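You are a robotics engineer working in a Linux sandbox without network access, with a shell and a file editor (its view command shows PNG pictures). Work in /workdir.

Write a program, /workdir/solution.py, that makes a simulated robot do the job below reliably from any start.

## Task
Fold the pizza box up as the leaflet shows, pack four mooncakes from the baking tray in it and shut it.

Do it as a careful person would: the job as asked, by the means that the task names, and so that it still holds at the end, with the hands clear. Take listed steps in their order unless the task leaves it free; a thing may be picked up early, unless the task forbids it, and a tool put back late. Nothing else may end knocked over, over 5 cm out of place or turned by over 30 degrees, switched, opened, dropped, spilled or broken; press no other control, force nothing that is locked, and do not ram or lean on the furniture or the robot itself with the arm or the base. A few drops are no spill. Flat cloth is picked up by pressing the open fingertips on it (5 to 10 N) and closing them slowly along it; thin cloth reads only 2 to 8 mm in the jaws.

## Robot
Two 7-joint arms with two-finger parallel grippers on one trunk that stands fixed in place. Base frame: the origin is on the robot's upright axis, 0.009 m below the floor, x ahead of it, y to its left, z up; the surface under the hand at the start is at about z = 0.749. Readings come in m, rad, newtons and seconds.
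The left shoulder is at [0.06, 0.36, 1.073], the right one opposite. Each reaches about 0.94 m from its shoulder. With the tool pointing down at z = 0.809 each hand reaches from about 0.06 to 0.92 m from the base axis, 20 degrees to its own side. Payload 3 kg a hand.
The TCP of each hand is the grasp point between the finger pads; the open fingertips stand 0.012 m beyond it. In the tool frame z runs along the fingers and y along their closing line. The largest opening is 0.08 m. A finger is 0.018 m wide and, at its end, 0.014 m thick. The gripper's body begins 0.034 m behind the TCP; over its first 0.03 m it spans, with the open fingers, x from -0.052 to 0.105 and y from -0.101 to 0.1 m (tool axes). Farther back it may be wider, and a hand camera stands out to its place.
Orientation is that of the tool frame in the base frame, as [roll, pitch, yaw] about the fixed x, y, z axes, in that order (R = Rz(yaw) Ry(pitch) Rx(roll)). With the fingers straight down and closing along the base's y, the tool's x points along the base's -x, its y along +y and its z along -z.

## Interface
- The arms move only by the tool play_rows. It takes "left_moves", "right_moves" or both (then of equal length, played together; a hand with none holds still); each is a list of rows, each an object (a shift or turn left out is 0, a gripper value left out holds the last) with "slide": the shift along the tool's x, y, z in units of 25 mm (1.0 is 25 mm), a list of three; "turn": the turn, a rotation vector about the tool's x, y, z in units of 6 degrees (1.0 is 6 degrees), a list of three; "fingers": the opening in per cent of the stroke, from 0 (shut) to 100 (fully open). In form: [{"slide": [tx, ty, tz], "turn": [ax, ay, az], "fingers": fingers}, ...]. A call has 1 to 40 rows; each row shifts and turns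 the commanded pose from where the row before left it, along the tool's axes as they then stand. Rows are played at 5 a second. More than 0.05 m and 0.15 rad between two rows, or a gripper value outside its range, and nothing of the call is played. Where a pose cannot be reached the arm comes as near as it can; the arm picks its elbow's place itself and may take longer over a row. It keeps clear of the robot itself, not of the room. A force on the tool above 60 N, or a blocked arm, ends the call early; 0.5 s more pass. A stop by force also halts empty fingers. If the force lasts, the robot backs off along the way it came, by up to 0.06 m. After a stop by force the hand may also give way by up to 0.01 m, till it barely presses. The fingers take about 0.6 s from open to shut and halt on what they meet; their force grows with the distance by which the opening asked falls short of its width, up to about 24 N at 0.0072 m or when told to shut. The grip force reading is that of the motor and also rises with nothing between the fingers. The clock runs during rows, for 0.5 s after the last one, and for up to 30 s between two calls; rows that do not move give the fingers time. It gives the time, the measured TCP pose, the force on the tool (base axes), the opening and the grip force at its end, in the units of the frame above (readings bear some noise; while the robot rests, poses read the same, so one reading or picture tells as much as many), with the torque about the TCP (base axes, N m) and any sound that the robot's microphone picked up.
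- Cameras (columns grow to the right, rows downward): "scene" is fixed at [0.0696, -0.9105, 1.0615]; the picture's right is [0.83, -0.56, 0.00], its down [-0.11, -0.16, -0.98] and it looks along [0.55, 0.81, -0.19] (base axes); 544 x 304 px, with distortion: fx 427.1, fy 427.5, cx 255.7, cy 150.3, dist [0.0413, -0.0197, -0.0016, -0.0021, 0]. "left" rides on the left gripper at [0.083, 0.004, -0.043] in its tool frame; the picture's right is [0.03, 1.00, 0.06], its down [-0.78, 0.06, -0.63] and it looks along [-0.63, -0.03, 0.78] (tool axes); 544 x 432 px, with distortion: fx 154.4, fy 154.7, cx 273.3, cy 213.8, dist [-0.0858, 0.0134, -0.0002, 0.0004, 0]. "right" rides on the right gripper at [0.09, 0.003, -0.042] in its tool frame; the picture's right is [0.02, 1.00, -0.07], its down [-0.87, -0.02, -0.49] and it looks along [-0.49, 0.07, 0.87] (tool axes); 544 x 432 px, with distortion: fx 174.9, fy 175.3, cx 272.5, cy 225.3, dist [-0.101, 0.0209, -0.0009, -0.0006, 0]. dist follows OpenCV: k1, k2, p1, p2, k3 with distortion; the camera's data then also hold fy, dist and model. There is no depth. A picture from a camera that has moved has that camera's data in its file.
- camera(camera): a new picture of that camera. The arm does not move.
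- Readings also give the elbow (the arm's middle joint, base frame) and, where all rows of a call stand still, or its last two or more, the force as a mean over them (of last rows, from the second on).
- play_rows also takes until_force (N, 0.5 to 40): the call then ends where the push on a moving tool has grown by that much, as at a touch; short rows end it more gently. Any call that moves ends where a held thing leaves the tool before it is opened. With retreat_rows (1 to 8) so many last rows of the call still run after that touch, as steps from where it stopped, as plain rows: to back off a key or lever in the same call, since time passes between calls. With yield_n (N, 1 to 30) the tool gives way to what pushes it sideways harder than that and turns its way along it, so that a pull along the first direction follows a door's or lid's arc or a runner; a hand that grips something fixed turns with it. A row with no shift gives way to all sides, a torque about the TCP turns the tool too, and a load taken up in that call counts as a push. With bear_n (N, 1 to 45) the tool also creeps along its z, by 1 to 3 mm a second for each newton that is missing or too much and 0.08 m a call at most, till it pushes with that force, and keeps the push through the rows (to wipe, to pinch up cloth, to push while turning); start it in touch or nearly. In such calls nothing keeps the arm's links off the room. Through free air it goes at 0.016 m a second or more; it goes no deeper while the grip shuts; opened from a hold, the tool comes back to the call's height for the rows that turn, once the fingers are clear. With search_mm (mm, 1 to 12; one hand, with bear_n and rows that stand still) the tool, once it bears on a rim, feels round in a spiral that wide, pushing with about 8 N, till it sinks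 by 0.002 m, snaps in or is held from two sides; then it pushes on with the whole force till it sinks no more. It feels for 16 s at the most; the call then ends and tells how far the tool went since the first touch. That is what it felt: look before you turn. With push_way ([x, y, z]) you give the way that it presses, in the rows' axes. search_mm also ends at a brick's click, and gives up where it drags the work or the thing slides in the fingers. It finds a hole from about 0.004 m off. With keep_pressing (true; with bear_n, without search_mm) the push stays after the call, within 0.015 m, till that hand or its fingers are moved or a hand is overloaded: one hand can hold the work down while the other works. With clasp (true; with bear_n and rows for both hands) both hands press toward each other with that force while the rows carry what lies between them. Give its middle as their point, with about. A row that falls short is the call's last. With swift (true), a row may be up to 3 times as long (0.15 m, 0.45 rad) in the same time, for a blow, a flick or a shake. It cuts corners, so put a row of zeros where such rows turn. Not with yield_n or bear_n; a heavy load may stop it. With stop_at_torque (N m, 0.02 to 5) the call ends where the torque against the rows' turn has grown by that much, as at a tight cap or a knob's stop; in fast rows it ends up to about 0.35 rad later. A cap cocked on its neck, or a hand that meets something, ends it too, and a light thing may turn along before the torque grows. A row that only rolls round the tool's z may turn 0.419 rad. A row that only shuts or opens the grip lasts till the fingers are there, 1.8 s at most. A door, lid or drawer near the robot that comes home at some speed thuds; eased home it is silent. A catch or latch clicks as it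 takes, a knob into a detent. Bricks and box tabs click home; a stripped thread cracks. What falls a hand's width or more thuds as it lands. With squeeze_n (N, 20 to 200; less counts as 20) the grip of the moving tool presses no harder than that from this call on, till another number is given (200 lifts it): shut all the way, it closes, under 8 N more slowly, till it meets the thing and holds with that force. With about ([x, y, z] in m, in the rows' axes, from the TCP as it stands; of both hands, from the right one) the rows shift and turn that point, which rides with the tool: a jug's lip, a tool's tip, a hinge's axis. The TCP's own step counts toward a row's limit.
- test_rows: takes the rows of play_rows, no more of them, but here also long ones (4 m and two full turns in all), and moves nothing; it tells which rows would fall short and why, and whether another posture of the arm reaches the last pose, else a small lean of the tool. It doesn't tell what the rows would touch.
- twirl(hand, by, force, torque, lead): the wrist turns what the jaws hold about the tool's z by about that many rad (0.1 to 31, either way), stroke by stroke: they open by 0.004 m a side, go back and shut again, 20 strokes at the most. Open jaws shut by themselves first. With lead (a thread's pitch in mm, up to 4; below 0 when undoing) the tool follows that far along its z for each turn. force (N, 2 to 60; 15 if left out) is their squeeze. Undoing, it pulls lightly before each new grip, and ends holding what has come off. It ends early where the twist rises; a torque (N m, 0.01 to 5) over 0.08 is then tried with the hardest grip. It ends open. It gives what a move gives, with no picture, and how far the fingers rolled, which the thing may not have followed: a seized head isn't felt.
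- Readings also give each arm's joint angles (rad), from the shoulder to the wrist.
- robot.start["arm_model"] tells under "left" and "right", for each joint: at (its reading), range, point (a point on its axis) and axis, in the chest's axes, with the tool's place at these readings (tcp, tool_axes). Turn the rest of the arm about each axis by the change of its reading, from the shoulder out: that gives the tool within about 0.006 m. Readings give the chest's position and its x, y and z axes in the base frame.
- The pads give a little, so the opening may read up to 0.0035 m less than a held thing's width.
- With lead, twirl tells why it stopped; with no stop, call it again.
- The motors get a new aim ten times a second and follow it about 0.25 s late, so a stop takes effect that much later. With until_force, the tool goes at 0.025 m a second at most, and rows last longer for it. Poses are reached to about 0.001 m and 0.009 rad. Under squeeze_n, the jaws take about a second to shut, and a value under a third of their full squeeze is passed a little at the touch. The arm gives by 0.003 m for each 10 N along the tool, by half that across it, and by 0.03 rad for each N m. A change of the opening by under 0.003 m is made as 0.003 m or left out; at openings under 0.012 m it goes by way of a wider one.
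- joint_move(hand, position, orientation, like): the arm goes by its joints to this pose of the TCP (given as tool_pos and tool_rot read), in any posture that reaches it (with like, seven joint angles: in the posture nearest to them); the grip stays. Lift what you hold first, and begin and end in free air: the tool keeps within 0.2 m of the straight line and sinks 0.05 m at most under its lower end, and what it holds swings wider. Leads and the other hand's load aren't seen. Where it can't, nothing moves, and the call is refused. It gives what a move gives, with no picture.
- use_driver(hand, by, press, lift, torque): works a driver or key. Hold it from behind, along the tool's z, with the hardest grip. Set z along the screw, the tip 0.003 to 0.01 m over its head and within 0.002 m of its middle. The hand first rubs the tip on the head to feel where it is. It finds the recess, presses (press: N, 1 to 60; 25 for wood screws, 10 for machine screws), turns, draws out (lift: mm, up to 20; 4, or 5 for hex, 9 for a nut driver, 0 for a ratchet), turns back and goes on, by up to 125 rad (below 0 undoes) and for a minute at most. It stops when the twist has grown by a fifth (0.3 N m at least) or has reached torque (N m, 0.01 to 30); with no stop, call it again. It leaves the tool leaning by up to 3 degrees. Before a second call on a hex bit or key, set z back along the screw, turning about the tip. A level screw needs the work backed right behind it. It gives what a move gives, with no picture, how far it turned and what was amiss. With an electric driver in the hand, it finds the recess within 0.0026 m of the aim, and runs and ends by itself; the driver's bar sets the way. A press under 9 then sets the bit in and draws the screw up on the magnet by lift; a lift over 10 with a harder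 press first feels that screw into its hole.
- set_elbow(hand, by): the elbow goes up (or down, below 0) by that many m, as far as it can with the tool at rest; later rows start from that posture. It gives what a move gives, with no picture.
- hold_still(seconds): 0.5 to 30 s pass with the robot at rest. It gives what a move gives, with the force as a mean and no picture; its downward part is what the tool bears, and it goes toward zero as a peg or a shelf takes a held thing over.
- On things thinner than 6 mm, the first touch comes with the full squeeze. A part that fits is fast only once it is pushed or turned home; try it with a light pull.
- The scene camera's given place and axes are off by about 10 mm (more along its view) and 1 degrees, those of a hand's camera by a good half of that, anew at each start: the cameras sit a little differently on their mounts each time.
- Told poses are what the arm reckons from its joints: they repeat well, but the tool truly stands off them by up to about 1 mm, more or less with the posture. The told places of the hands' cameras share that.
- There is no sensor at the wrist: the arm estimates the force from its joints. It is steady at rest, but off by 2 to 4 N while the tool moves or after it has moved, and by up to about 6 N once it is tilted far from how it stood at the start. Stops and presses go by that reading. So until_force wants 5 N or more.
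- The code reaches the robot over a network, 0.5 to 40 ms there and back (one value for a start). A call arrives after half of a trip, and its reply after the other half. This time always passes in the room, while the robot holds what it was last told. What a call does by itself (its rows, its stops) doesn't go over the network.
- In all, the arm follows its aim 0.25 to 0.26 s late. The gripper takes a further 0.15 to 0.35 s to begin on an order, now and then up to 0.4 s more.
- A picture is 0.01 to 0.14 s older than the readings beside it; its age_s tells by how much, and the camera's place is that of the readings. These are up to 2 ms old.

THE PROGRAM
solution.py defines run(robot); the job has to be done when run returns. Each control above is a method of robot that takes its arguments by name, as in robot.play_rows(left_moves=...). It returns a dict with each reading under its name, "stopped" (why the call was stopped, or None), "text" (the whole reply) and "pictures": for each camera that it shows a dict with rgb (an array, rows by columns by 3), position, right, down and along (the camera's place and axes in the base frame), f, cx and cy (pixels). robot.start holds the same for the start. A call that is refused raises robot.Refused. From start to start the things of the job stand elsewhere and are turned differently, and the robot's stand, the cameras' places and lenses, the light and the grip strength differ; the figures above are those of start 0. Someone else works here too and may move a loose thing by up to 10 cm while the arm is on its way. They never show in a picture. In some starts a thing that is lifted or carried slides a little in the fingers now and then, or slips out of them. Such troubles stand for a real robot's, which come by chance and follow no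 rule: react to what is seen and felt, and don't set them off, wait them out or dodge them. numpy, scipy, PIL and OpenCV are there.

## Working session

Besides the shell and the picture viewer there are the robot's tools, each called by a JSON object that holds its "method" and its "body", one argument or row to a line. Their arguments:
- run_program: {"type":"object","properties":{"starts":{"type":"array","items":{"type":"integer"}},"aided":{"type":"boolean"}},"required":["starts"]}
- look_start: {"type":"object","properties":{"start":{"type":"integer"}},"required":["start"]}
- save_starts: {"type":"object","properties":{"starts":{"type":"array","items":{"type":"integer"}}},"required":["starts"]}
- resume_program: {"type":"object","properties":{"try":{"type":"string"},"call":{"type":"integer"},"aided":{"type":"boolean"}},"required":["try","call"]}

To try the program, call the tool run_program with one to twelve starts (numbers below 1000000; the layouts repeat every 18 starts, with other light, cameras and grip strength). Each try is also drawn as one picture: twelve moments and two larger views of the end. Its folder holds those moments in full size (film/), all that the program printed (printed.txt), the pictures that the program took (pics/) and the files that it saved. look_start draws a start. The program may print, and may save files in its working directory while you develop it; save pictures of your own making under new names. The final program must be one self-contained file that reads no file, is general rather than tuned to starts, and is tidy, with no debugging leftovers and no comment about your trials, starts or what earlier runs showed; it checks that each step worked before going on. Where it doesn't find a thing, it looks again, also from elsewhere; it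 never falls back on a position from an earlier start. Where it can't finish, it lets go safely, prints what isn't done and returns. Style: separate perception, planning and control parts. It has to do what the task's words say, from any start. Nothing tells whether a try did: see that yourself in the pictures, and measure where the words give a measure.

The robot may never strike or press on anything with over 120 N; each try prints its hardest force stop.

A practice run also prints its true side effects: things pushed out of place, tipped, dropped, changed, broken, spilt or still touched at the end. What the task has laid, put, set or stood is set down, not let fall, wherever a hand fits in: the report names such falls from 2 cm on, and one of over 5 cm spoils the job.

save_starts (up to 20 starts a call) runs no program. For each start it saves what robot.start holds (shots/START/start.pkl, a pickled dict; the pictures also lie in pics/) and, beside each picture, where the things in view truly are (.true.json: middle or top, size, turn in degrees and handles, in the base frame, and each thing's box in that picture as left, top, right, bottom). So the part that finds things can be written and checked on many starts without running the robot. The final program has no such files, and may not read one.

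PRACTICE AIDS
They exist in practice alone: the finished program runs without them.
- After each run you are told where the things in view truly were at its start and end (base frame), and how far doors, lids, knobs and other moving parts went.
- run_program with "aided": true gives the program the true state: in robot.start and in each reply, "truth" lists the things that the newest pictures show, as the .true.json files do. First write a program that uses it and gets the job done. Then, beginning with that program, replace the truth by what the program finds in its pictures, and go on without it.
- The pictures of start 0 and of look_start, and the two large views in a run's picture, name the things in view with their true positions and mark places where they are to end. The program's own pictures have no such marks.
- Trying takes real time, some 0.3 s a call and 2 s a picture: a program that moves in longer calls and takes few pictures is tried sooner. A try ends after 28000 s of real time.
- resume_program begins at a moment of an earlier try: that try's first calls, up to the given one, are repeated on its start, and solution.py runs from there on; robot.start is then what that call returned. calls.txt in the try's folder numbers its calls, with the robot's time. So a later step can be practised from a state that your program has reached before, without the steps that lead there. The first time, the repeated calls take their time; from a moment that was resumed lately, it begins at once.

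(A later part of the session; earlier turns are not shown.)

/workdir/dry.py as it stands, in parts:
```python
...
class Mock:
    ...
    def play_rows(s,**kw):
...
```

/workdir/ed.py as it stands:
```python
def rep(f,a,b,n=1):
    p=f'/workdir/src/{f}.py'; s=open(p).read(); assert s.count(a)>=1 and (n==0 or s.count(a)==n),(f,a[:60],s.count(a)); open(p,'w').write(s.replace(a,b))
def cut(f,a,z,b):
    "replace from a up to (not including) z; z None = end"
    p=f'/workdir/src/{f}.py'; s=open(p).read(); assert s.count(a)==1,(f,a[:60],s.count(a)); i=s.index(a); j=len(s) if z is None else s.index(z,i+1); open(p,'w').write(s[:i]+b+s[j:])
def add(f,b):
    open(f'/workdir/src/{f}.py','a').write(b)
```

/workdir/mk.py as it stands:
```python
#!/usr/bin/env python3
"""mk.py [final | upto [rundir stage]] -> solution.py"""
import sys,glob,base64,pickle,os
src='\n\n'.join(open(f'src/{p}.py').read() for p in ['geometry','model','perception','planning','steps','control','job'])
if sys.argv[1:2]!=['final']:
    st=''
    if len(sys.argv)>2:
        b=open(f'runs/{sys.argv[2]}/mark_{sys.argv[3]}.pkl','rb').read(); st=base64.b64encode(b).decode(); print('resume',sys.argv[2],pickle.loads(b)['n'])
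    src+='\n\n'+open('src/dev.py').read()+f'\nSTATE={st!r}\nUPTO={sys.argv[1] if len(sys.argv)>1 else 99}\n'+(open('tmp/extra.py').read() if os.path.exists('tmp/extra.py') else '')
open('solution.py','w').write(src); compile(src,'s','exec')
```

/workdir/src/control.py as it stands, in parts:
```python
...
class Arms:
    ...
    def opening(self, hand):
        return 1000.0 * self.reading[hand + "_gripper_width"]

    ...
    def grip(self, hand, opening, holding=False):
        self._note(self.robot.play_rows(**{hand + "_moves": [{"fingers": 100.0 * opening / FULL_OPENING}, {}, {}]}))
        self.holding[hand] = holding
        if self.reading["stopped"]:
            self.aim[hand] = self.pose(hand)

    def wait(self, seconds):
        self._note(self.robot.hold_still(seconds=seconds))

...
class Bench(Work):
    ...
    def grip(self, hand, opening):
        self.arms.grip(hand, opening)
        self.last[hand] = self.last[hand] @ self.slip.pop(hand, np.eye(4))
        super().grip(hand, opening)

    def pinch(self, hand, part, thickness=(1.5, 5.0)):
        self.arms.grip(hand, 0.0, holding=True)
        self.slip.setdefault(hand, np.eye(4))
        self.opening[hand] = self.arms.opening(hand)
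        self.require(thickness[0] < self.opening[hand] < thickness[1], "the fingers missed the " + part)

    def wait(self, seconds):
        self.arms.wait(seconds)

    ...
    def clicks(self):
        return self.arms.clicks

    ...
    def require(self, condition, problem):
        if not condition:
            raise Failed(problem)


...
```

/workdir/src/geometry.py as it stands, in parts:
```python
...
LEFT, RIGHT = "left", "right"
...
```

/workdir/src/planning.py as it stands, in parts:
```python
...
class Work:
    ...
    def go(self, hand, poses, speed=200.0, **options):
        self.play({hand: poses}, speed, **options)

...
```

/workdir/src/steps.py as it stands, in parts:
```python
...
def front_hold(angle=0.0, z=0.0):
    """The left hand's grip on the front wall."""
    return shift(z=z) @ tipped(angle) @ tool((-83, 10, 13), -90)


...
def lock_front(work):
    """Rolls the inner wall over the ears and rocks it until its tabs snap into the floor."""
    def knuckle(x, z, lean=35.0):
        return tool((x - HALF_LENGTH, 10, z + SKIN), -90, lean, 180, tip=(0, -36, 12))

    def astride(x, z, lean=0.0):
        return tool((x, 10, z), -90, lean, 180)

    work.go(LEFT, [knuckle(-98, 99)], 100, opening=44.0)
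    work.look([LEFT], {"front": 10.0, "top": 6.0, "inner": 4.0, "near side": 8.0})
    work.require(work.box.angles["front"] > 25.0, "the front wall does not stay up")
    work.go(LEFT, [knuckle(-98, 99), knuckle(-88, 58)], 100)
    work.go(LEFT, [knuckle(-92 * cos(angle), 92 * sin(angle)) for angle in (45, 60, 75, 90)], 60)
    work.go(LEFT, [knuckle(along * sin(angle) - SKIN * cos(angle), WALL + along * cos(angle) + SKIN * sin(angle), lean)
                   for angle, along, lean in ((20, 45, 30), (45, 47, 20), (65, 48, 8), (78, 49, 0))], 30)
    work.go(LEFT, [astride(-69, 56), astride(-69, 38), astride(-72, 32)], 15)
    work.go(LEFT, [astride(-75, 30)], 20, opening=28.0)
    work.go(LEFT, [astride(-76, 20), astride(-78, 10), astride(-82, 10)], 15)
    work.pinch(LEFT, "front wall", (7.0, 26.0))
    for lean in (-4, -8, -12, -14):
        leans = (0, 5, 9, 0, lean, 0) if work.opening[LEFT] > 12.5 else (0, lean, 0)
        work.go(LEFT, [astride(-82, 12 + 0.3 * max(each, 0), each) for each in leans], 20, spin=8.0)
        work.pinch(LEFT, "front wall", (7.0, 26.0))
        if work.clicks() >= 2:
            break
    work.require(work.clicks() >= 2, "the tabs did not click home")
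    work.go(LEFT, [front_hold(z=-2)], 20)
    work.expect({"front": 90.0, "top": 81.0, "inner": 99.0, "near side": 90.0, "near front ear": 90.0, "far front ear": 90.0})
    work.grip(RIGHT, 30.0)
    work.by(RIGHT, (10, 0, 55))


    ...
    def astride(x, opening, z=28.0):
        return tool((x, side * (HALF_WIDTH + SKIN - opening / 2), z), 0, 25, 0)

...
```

```bash
cd /workdir && cat > tmp/e.py <<'E'
from ed import *
cut('steps','    for lean in (-4, -8, -12, -14):','    work.require(work.clicks() >= 2','''    for depth in (2.5, 1.0, 0.0):
        if work.opening[LEFT] > 12.5:
            work.go(LEFT, [astride(-82, 12 + 0.3 * max(lean, 0), lean) for lean in (0, 5, 9, 0, -4, 0)], 20, spin=8.0)
        work.grip(LEFT, 14.0)
        work.go(LEFT, [astride(-82, 7)], 10)
        work.go(LEFT, [astride(-82, 5)], 10)
        work.go(LEFT, [astride(-82, depth)], 10)
        work.pinch(LEFT, "front wall", (7.0, 26.0))
        work.wait(6.0)
        work.grip(LEFT, 16.0)
        work.go(LEFT, [astride(-83, 12)], 20)
        work.pinch(LEFT, "front wall", (7.0, 26.0))
        if work.clicks() >= 2:
            break
''')
E
./q tmp/e.py && ./mk.py 7 064_start14 6
```

```text
resume 064_start14 127
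```

{"method": "resume_program", "body": {
  "try": "064_start14",
  "call": 127,
  "aided": true
}}

```text
start 14: the program ran to its end; ended at 332 s after 49 calls; force stops 0; side effects: cake box front is still touched; cake box inner is still touched; picture: runs/065_start14/film.png
truly, at the start (base frame, m): pizza box middle [0.641, -0.21, 0.741], turned 149.0 degrees; mooncake middle [0.538, 0.224, 0.755], turned -105.0 degrees; pizza box inside top [0.64, -0.212, 0.743], turned 149.0 degrees; mooncake middle [0.621, 0.114, 0.755], turned -56.0 degrees; mooncake middle [0.654, 0.172, 0.755], turned 60.0 degrees; mooncake middle [0.545, 0.114, 0.755], turned -53.0 degrees; baking tray middle [0.589, 0.157, 0.745], turned -106.0 degrees; pizza box back wall middle [0.584, -0.305, 0.741], turned to -0.0 degrees (shut 90.0, open 0.0); pizza box left side middle [0.731, -0.265, 0.741], turned to 0.0 degrees (shut 90.0, open 0.0); pizza box left back ear middle [0.674, -0.359, 0.741], turned to 0.0 degrees (shut 90.0, open 0.0); pizza box right side middle [0.55, -0.156, 0.741], turned to 0.0 degrees (shut 90.0, open 0.0); pizza box right back ear middle [0.494, -0.25, 0.741], turned to 0.0 degrees (shut 90.0, open 0.0); pizza box front wall middle [0.698, -0.116, 0.741], turned to -0.0 degrees (shut 90.0, open 0.0); pizza box left front ear middle [0.789, -0.169, 0.741], turned to -0.0 degrees (shut 90.0, open 0.0); pizza box lid middle [0.529, -0.396, 0.741], turned to 0.0 degrees (shut 90.0, open 0.0); pizza box wall top middle [0.712, -0.092, 0.741], turned to -0.0 degrees (shut 90.0, open 0.0)
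truly, at the end (base frame, m): pizza box middle [0.538, -0.297, 0.741], turned 178.0 degrees; mooncake middle [0.538, 0.224, 0.755], turned -105.0 degrees; pizza box inside top [0.538, -0.298, 0.743], turned 178.0 degrees; mooncake middle [0.621, 0.114, 0.755], turned -56.0 degrees; mooncake middle [0.654, 0.172, 0.755], turned 60.0 degrees; mooncake middle [0.545, 0.114, 0.755], turned -53.0 degrees; pizza box front wall middle [0.541, -0.21, 0.765], turned to 89.7 degrees (shut 90.0, open 0.0); pizza box inner wall middle [0.54, -0.216, 0.767], turned to 100.5 degrees (shut 90.0, open 0.0); pizza box wall top middle [0.541, -0.213, 0.79], turned to 79.9 degrees (shut 90.0, open 0.0); pizza box left front ear middle [0.593, -0.215, 0.766], turned to 89.6 degrees (shut 90.0, open 0.0); pizza box right back ear middle [0.482, -0.38, 0.765], turned to 87.0 degrees (shut 90.0, open 0.0); pizza box right front ear middle [0.489, -0.212, 0.765], turned to 89.6 degrees (shut 90.0, open 0.0); pizza box back wall middle [0.535, -0.407, 0.741], turned to -0.0 degrees (shut 90.0, open 0.0); pizza box left side middle [0.62, -0.299, 0.765], turned to 88.7 degrees (shut 90.0, open 0.0); pizza box right side middle [0.457, -0.294, 0.765], turned to 90.8 degrees (shut 90.0, open 0.0); pizza box left back ear middle [0.591, -0.383, 0.766], turned to 86.7 degrees (shut 90.0, open 0.0)
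truly, parts that move: pizza box back wall turns from 90 (shut) to 0 (open) degrees: -0 at the start, -0.4 to 13.4 on the way, -0 at the end; pizza box left side turns from 90 (shut) to 0 (open) degrees: 0 at the start, 0 to 97.4 on the way, 88.7 at the end; pizza box left back ear turns from 90 (shut) to 0 (open) degrees: 0 at the start, 0 to 156.4 on the way, 86.7 at the end; pizza box right side turns from 90 (shut) to 0 (open) degrees: 0 at the start, 0 to 139.4 on the way, 90.8 at the end; pizza box right back ear turns from 90 (shut) to 0 (open) degrees: 0 at the start, -6.9 to 156.6 on the way, 87 at the end; pizza box front wall turns from 90 (shut) to 0 (open) degrees: -0 at the start, -0 to 90.7 on the way, 89.7 at the end; pizza box left front ear turns from 90 (shut) to 0 (open) degrees: -0 at the start, -0 to 138.9 on the way, 89.6 at the end; pizza box lid turns from 90 (shut) to 0 (open) degrees: 0 at the start, 0 to 0.2 on the way, -0 at the end
done 176 r 96,-67,66 e 0.6,-0.1,0.8 F 0,3,-0 w40 #1,-0,1 y-1 t0 LBE87 RBE87
```

```bash
cd /workdir && ./lg 065 6 7 | tail -n +8
```

```text
134 l -73,10,32 e 1.8,0.2,1.7 F 1,0,4 w30 #1,-0,1 LS89 RS87 LFE90 RFE91 FW88 WT72 IW64
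135 l -75,11,31 e 0.0,0.0,0.0 F -1,0,4 w28 #1,1,1 LS89 RS88 LFE90 RFE90 FW88 WT77 IW63 stopped in row 10 (left hand): the held thing left the tool; the commanded pose is now the measured one
136 l -78,11,31 e -3.3,0.4,-0.2 F -6,-1,3 w14 #3,1,1 LS89 RS89 LFE91 RFE92 FW91 WT78 IW88
137 l -78,12,29 e 3.6,1.6,16.7 F -2,-6,29 w13 #3,1,1 LS90 RS88 LFE90 RFE91 FW90 WT73 IW96
138 l -80,12,29 e 1.9,1.6,17.4 F -3,0,3 w14 #1,1,1 LS89 RS88 LFE90 RFE90 FW89 WT69 IW98
139 l -80,11,11 e 2.0,1.1,4.2 F 3,2,7 w15 #1,1,1 LS89 RS88 LFE90 RFE90 FW89 WT73 IW100
140 l -80,11,10 e 2.1,0.9,4.6 F 3,1,8 w15 #1,1,1 LS89 RS88 LFE90 RFE90 FW89 WT73 IW100
141 l -80,11,8 e 2.2,0.7,5.1 F 2,2,9 w15 #1,1,1 LS89 RS88 LFE90 RFE90 FW89 WT72 IW100
142 l -83,11,7 e -0.8,1.1,4.5 F -6,-4,12 w9 #1,1,1 LS90 RS88 LFE90 RFE90 FW90 WT72 IW108
143 wait #1,1,1 LS90 RS88 LFE90 RFE90 FW90 WT72 IW108
144 l -83,11,6 e -0.6,1.4,4.0 F -1,-0,1 w16 #1,1,1 LS89 RS88 LFE90 RFE90 FW90 WT72 IW107
145 l -84,10,12 e -0.5,-0.1,-0.0 F -1,0,2 w16 #1,1,1 LS89 RS88 LFE90 RFE90 FW90 WT72 IW107
146 l -83,10,12 e -0.2,-0.4,-0.0 F 0,-2,2 w9 #1,1,1 LS89 RS88 LFE90 RFE90 FW90 WT72 IW108
147 l -84,10,12 e -0.8,0.0,0.2 F -0,-0,0 w14 #1,1,1 LS89 RS88 LFE90 RFE90 FW90 WT72 IW107
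148 l -82,10,7 e -0.1,0.0,0.3 F 0,1,2 w14 #1,1,1 LS89 RS88 LFE90 RFE90 FW90 WT72 IW107
149 l -82,10,6 e -0.2,0.4,1.1 F -1,-1,4 w14 #1,1,1 LS89 RS88 LFE90 RFE90 FW90 WT72 IW107
150 l -82,11,6 e 0.2,0.5,4.5 F -1,-2,10 w14 #1,1,1 LS89 RS89 LFE90 RFE90 FW90 WT77 IW102
151 l -82,11,6 e -0.4,0.8,4.6 F -3,-4,11 w9 #1,1,1 LS89 RS89 LFE90 RFE90 FW90 WT80 IW100 heard: click, click
152 wait #1,1,1 LS89 RS89 LFE90 RFE90 FW90 WT80 IW100
153 l -82,11,6 e -0.3,0.5,4.6 F 1,-0,1 w16 #1,1,1 LS89 RS89 LFE90 RFE90 FW90 WT80 IW99
154 l -83,10,13 e 0.1,0.4,0.5 F -2,0,-1 w16 #1,1,1 LS89 RS89 LFE90 RFE90 FW90 WT80 IW99
155 l -83,10,12 e 0.3,0.1,0.4 F -1,-1,1 w9 #1,1,1 LS89 RS89 LFE90 RFE90 FW90 WT80 IW100
156 l -83,10,12 e 0.2,0.3,1.4 F 1,1,0 w9 #1,1,1 LS89 RS89 LFE90 RFE90 FW90 WT80 IW100
157 r 52,82,16 e -0.2,1.1,2.2 F 0,1,1 w30 #1,1,1 
158 r 62,83,72 e 0.2,1.4,2.7 F -0,1,-0 w30 #1,1,1 
== 7 fold the back ears in 158 [ 526.7 -283.8  -99.8]
```

```bash
cd /workdir && grep -n -E "^ *(13[3-8]) " runs/065_start14/calls.txt | cut -c1-400; head -12 runs/065_start14/calls.txt | cut -c1-300; grep -E "^ *(13[3-8])\b" runs/064_start14/calls.txt | cut -c1-400; grep -h "held thing" runs/064_*/calls.txt | cut -c1-250
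```

```text
133:133 248.9 s play_rows
134:134 250.1 s play_rows
135:135 253.5 s play_rows
136:136 255.4 s play_rows
137:137 260.9 s play_rows
138:138 263.4 s play_rows
1 0.0 s camera
2 0.1 s camera
3 2.5 s play_rows
4 7.4 s joint_move
5 9.1 s play_rows
6 11.0 s joint_move
7 14.8 s play_rows
8 15.5 s play_rows
9 16.7 s play_rows
10 21.6 s play_rows
11 22.4 s joint_move
12 22.5 s camera
133 248.8 s play_rows
134 250.0 s play_rows
135 251.9 s play_rows
136 254.0 s play_rows
137 255.5 s play_rows
138 257.4 s play_rows
```

```bash
cd /workdir && cat > solution.py <<'E'
import numpy as np
def run(robot):
    def sh(r): 
        T={t['name'].replace('pizza box ',''):t.get('now') for t in r.get('truth',[])}
        print(np.round(np.multiply(r['left_tool_pos'],1000),1),r['left_ft_force'],r['left_ft_torque'],r['left_gripper_width'],r['left_finger_force'],r['stopped'],[T.get(k) for k in ('front wall','wall top','inner wall')])
    sh(robot.start)
    for i in range(8):
        sh(robot.play_rows(left_moves=[{'slide':[0,0,0.1]}]))
E
```

```text
(no output)
```

{"method": "resume_program", "body": {
  "try": "065_start14",
  "call": 134,
  "aided": true
}}

```text
start 14: the program ran to its end; ended at 256 s after 8 calls; force stops 0; side effects: cake box front is still touched; cake box inner is still touched; cake box left side is still touched; picture: runs/066_start14/film.png
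truly, at the start (base frame, m): pizza box middle [0.641, -0.21, 0.741], turned 149.0 degrees; mooncake middle [0.538, 0.224, 0.755], turned -105.0 degrees; pizza box inside top [0.64, -0.212, 0.743], turned 149.0 degrees; mooncake middle [0.621, 0.114, 0.755], turned -56.0 degrees; mooncake middle [0.654, 0.172, 0.755], turned 60.0 degrees; mooncake middle [0.545, 0.114, 0.755], turned -53.0 degrees; baking tray middle [0.589, 0.157, 0.745], turned -106.0 degrees; pizza box back wall middle [0.584, -0.305, 0.741], turned to -0.0 degrees (shut 90.0, open 0.0); pizza box left side middle [0.731, -0.265, 0.741], turned to 0.0 degrees (shut 90.0, open 0.0); pizza box left back ear middle [0.674, -0.359, 0.741], turned to 0.0 degrees (shut 90.0, open 0.0); pizza box right side middle [0.55, -0.156, 0.741], turned to 0.0 degrees (shut 90.0, open 0.0); pizza box right back ear middle [0.494, -0.25, 0.741], turned to 0.0 degrees (shut 90.0, open 0.0); pizza box front wall middle [0.698, -0.116, 0.741], turned to -0.0 degrees (shut 90.0, open 0.0); pizza box left front ear middle [0.789, -0.169, 0.741], turned to -0.0 degrees (shut 90.0, open 0.0); pizza box lid middle [0.529, -0.396, 0.741], turned to 0.0 degrees (shut 90.0, open 0.0); pizza box wall top middle [0.712, -0.092, 0.741], turned to -0.0 degrees (shut 90.0, open 0.0)
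truly, at the end (base frame, m): pizza box middle [0.526, -0.285, 0.741], turned 170.0 degrees; mooncake middle [0.538, 0.224, 0.755], turned -105.0 degrees; pizza box inside top [0.526, -0.287, 0.743], turned 170.0 degrees; mooncake middle [0.621, 0.114, 0.755], turned -56.0 degrees; mooncake middle [0.654, 0.172, 0.755], turned 60.0 degrees; mooncake middle [0.545, 0.114, 0.755], turned -53.0 degrees; pizza box wall top middle [0.541, -0.203, 0.79], turned to 71.3 degrees (shut 90.0, open 0.0); pizza box inner wall middle [0.537, -0.223, 0.774], turned to 63.0 degrees (shut 90.0, open 0.0); pizza box front wall middle [0.541, -0.2, 0.765], turned to 90.5 degrees (shut 90.0, open 0.0); pizza box left front ear middle [0.593, -0.212, 0.765], turned to 90.0 degrees (shut 90.0, open 0.0); pizza box left side middle [0.607, -0.299, 0.765], turned to 89.3 degrees (shut 90.0, open 0.0); pizza box left back ear middle [0.587, -0.408, 0.765], turned to 1.2 degrees (shut 90.0, open 0.0); pizza box right front ear middle [0.488, -0.195, 0.766], turned to 93.3 degrees (shut 90.0, open 0.0); pizza box back wall middle [0.507, -0.394, 0.741], turned to 0.0 degrees (shut 90.0, open 0.0); pizza box right side middle [0.445, -0.27, 0.765], turned to 87.5 degrees (shut 90.0, open 0.0); pizza box left lid wing middle [0.582, -0.518, 0.742], turned to 1.4 degrees (shut 90.0, open 0.0)
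truly, parts that move: pizza box back wall turns from 90 (shut) to 0 (open) degrees: -0 at the start, -0 to -0 on the way, 0 at the end; pizza box left side turns from 90 (shut) to 0 (open) degrees: 0 at the start, 0 to 89.3 on the way, 89.3 at the end; pizza box left back ear turns from 90 (shut) to 0 (open) degrees: 0 at the start, 0 to 1.2 on the way, 1.2 at the end; pizza box right side turns from 90 (shut) to 0 (open) degrees: 0 at the start, 0 to 87.5 on the way, 87.5 at the end; pizza box right back ear turns from 90 (shut) to 0 (open) degrees: 0 at the start, 0 to 0 on the way, 0 at the end; pizza box front wall turns from 90 (shut) to 0 (open) degrees: -0 at the start, -0 to 90.7 on the way, 90.5 at the end; pizza box left front ear turns from 90 (shut) to 0 (open) degrees: -0 at the start, -0 to 91.3 on the way, 90 at the end; pizza box lid turns from 90 (shut) to 0 (open) degrees: 0 at the start, 0 to 0 on the way, 0 at the end
[ 549.3 -213.   783.9] [0.0, -1.3, 3.6] [-0.05, 0.07, 0.12] 0.0299 4.0 None [88.5, 71.5, 64.0]
[ 549.3 -212.8  783.6] [-0.2, -0.1, 8.0] [-0.01, 0.1, 0.15] 0.0296 4.0 None [88.4, 71.8, 64.5]
[ 549.2 -213.1  783.5] [-1.6, 0.6, 11.8] [0.09, 0.07, 0.19] 0.0296 3.6 None [88.8, 71.7, 64.3]
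[ 549.2 -213.8  783.8] [-4.0, 1.2, 16.9] [0.17, 0.16, 0.16] 0.0296 4.3 None [89.5, 71.3, 63.9]
[ 549.2 -214.3  783.7] [-6.0, 3.2, 20.9] [0.27, 0.15, 0.15] 0.0299 4.0 None [90.0, 71.3, 63.4]
[ 549.1 -214.4  783.6] [-5.4, 3.7, 25.5] [0.39, 0.21, 0.16] 0.0299 4.5 None [90.1, 71.3, 63.4]
[ 549.  -214.7  783.6] [-6.8, 5.0, 28.8] [0.43, 0.14, 0.18] 0.0299 4.4 None [90.5, 71.3, 63.0]
[ 549.1 -214.7  783.6] [-9.1, 5.7, 32.1] [0.46, 0.11, 0.21] 0.0299 4.7 None [90.5, 71.3, 63.0]
[ 549.1 -214.7  783.6] [-11.1, 8.0, 37.3] [0.53, 0.16, 0.21] 0.0299 4.6 None [90.5, 71.3, 63.0]
```

```bash
cd /workdir && cat > tmp/e.py <<'E'
from ed import *
cut('steps','    work.go(LEFT, [astride(-69, 56)','    work.require(work.clicks() >= 2','''    work.go(LEFT, [astride(-69, 56), astride(-69, 38), astride(-72, 32), astride(-75, 23)], 15)
    work.go(LEFT, [astride(-75, 22)], 20, opening=28.0)
    work.go(LEFT, [astride(-77, 14), astride(-82, 13)], 15)
    work.pinch(LEFT, "front wall", (7.0, 26.0))
    for _ in range(3):
        if work.opening[LEFT] > 12.5:
            work.go(LEFT, [astride(-82, 14 + 0.3 * max(lean, 0), lean) for lean in (0, 5, 9, 0, -4, 0)], 20, spin=8.0)
            work.pinch(LEFT, "front wall", (7.0, 26.0))
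    for depth in (1.0, -3.0, -7.0):
        work.grip(LEFT, 15.0)
        work.go(LEFT, [astride(-82, depth)], 15)
        work.pinch(LEFT, "front wall", (7.0, 26.0))
        work.wait(3.0)
    work.grip(LEFT, 16.0)
    work.go(LEFT, [front_hold()], 20)
    work.pinch(LEFT, "front wall", (7.0, 12.5))
''')
E
./q tmp/e.py && ./mk.py 6 064_start14 6
```

```text
resume 064_start14 127
```

{"method": "resume_program", "body": {
  "try": "064_start14",
  "call": 127,
  "aided": true
}}

```text
start 14: the program ran to its end; ended at 288 s after 27 calls; force stops 0; side effects: cake box front is still touched; cake box inner is still touched; picture: runs/067_start14/film.png
truly, at the start (base frame, m): pizza box middle [0.641, -0.21, 0.741], turned 149.0 degrees; mooncake middle [0.538, 0.224, 0.755], turned -105.0 degrees; pizza box inside top [0.64, -0.212, 0.743], turned 149.0 degrees; mooncake middle [0.621, 0.114, 0.755], turned -56.0 degrees; mooncake middle [0.654, 0.172, 0.755], turned 60.0 degrees; mooncake middle [0.545, 0.114, 0.755], turned -53.0 degrees; baking tray middle [0.589, 0.157, 0.745], turned -106.0 degrees; pizza box back wall middle [0.584, -0.305, 0.741], turned to -0.0 degrees (shut 90.0, open 0.0); pizza box left side middle [0.731, -0.265, 0.741], turned to 0.0 degrees (shut 90.0, open 0.0); pizza box left back ear middle [0.674, -0.359, 0.741], turned to 0.0 degrees (shut 90.0, open 0.0); pizza box right side middle [0.55, -0.156, 0.741], turned to 0.0 degrees (shut 90.0, open 0.0); pizza box right back ear middle [0.494, -0.25, 0.741], turned to 0.0 degrees (shut 90.0, open 0.0); pizza box front wall middle [0.698, -0.116, 0.741], turned to -0.0 degrees (shut 90.0, open 0.0); pizza box left front ear middle [0.789, -0.169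, 0.741], turned to -0.0 degrees (shut 90.0, open 0.0); pizza box lid middle [0.529, -0.396, 0.741], turned to 0.0 degrees (shut 90.0, open 0.0); pizza box wall top middle [0.712, -0.092, 0.741], turned to -0.0 degrees (shut 90.0, open 0.0)
truly, at the end (base frame, m): pizza box middle [0.527, -0.284, 0.741], turned 170.0 degrees; mooncake middle [0.538, 0.224, 0.755], turned -105.0 degrees; pizza box inside top [0.527, -0.286, 0.743], turned 170.0 degrees; mooncake middle [0.621, 0.114, 0.755], turned -56.0 degrees; mooncake middle [0.654, 0.172, 0.755], turned 60.0 degrees; mooncake middle [0.545, 0.114, 0.755], turned -53.0 degrees; pizza box front wall middle [0.542, -0.199, 0.765], turned to 89.5 degrees (shut 90.0, open 0.0); pizza box inner wall middle [0.541, -0.205, 0.765], turned to 91.0 degrees (shut 90.0, open 0.0); pizza box wall top middle [0.541, -0.202, 0.789], turned to 89.5 degrees (shut 90.0, open 0.0); pizza box left front ear middle [0.593, -0.211, 0.765], turned to 89.6 degrees (shut 90.0, open 0.0); pizza box right front ear middle [0.49, -0.193, 0.765], turned to 89.6 degrees (shut 90.0, open 0.0); pizza box left back ear middle [0.589, -0.407, 0.765], turned to 1.2 degrees (shut 90.0, open 0.0); pizza box left side middle [0.608, -0.298, 0.765], turned to 89.3 degrees (shut 90.0, open 0.0); pizza box back wall middle [0.508, -0.394, 0.741], turned to -0.1 degrees (shut 90.0, open 0.0); pizza box right side middle [0.447, -0.27, 0.765], turned to 89.3 degrees (shut 90.0, open 0.0); pizza box left lid wing middle [0.584, -0.517, 0.742], turned to 1.4 degrees (shut 90.0, open 0.0)
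truly, parts that move: pizza box back wall turns from 90 (shut) to 0 (open) degrees: -0 at the start, -0.1 to -0 on the way, -0.1 at the end; pizza box left side turns from 90 (shut) to 0 (open) degrees: 0 at the start, 0 to 89.6 on the way, 89.3 at the end; pizza box left back ear turns from 90 (shut) to 0 (open) degrees: 0 at the start, 0 to 1.2 on the way, 1.2 at the end; pizza box right side turns from 90 (shut) to 0 (open) degrees: 0 at the start, 0 to 89.3 on the way, 89.3 at the end; pizza box right back ear turns from 90 (shut) to 0 (open) degrees: 0 at the start, 0 to 0 on the way, 0 at the end; pizza box front wall turns from 90 (shut) to 0 (open) degrees: -0 at the start, -0 to 90.7 on the way, 89.5 at the end; pizza box left front ear turns from 90 (shut) to 0 (open) degrees: -0 at the start, -0 to 91.4 on the way, 89.6 at the end; pizza box lid turns from 90 (shut) to 0 (open) degrees: 0 at the start, 0 to 0 on the way, 0 at the end
done 154 r 63,81,70 e 0.7,0.1,0.6 F 0,2,2 w30 #0,-0,1 y-0 t0
```

```bash
cd /workdir && ./lg 067 6 7 | tail -n +7
```

```text
133 l -74,10,25 e 1.0,0.4,2.2 F -1,0,3 w44.4/0.6 #2,-1,1 LS89 RS88 LFE90 RFE92 FW89 WT74 IW62
134 l -75,9,24 e 0.1,-0.6,1.5 F -1,-1,5 w28 #2,-1,1 LS89 RS88 LFE90 RFE89 FW88 WT76 IW73
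135 l -81,10,14 e 0.9,0.2,0.5 F 5,2,2 w27 #2,-1,1 LS89 RS88 LFE90 RFE90 FW89 WT82 IW83
136 l -83,10,14 e -1.3,0.3,1.2 F -2,-0,3 w9 #1,-1,1 LS89 RS88 LFE90 RFE90 FW90 WT72 IW108
137 l -83,10,12 e -0.6,-0.4,-0.8 F -1,1,0 w15 #1,-1,1 LS89 RS88 LFE90 RFE90 FW90 WT70 IW109
138 l -82,10,6 e 0.1,0.2,5.3 F -4,-3,12 w15 #1,-1,1 LS89 RS88 LFE90 RFE90 FW89 WT71 IW103
139 l -83,11,6 e -1.1,0.5,5.0 F -6,-4,13 w9 #0,-0,1 LS90 RS88 LFE90 RFE90 FW90 WT72 IW108
140 wait #0,-0,1 LS90 RS88 LFE90 RFE90 FW90 WT72 IW108
141 l -83,10,6 e -1.2,0.3,5.2 F -1,1,1 w15 #1,-1,1 LS89 RS88 LFE90 RFE90 FW90 WT72 IW107
142 l -81,11,5 e 0.5,0.9,8.2 F -6,-4,17 w15 #1,-1,1 LS89 RS89 LFE90 RFE90 FW91 WT81 IW98 heard: click, click
143 l -82,11,5 e -0.4,1.0,8.0 F -8,-4,17 w9 #1,0,1 LS90 RS89 LFE90 RFE90 FW90 WT83 IW98
144 wait #1,0,1 LS90 RS89 LFE90 RFE90 FW90 WT83 IW98
145 l -83,11,5 e -0.6,0.9,8.2 F -0,1,2 w15 #1,-1,1 LS89 RS89 LFE90 RFE90 FW90 WT82 IW97
146 l -81,11,4 e 1.1,1.2,11.4 F -5,-6,22 w15 #1,-1,1 LS89 RS89 LFE90 RFE90 FW91 WT86 IW93
147 l -82,11,4 e -0.5,1.4,11.1 F -9,-7,22 w9 #2,-1,1 LS90 RS89 LFE90 RFE90 FW90 WT91 IW90
148 wait #1,0,1 LS90 RS89 LFE90 RFE90 FW90 WT91 IW90
149 l -82,12,4 e -0.1,1.9,11.3 F -2,-1,1 w16 #2,-1,1 LS90 RS89 LFE90 RFE90 FW89 WT90 IW90
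150 l -84,10,12 e -0.9,0.4,-0.6 F -2,1,1 w16 #2,-1,1 LS90 RS89 LFE90 RFE90 FW89 WT90 IW90
151 l -84,10,12 e -0.6,-0.4,-0.9 F -0,0,1 w9 #1,-1,1 LS90 RS89 LFE90 RFE90 FW90 WT90 IW91
152 l -83,10,12 e -0.5,-0.3,1.1 F -3,-4,6 w9 #1,-1,1 LS90 RS89 LFE90 RFE90 FW90 WT90 IW91
153 r 52,81,17 e -0.7,0.5,2.4 F -0,1,1 w30 #0,-0,1 
154 r 63,81,70 e 0.7,0.1,0.6 F 0,2,2 w30 #0,-0,1 
```

```bash
cd /workdir && cat > tmp/e.py <<'E'
from ed import *
cut('steps','    for depth in (1.0, -3.0, -7.0):','    work.require(work.clicks() >= 2','''    for depth in (-2.0, -6.0, -10.0):
        work.grip(LEFT, 15.0)
        work.go(LEFT, [astride(-82, depth)], 15)
        work.pinch(LEFT, "front wall", (7.0, 26.0))
    work.wait(3.0)
    work.grip(LEFT, 16.0)
    work.go(LEFT, [front_hold()], 20)
    work.pinch(LEFT, "front wall", (7.0, 12.5))
''')
rep('steps','Rolls the inner wall over the ears and rocks it until its tabs snap into the floor.','Rolls the inner wall over the ears, squeezes it flat and presses its tabs home with the palm.')
E
./q tmp/e.py && ./mk.py
```

```text
(no output)
```

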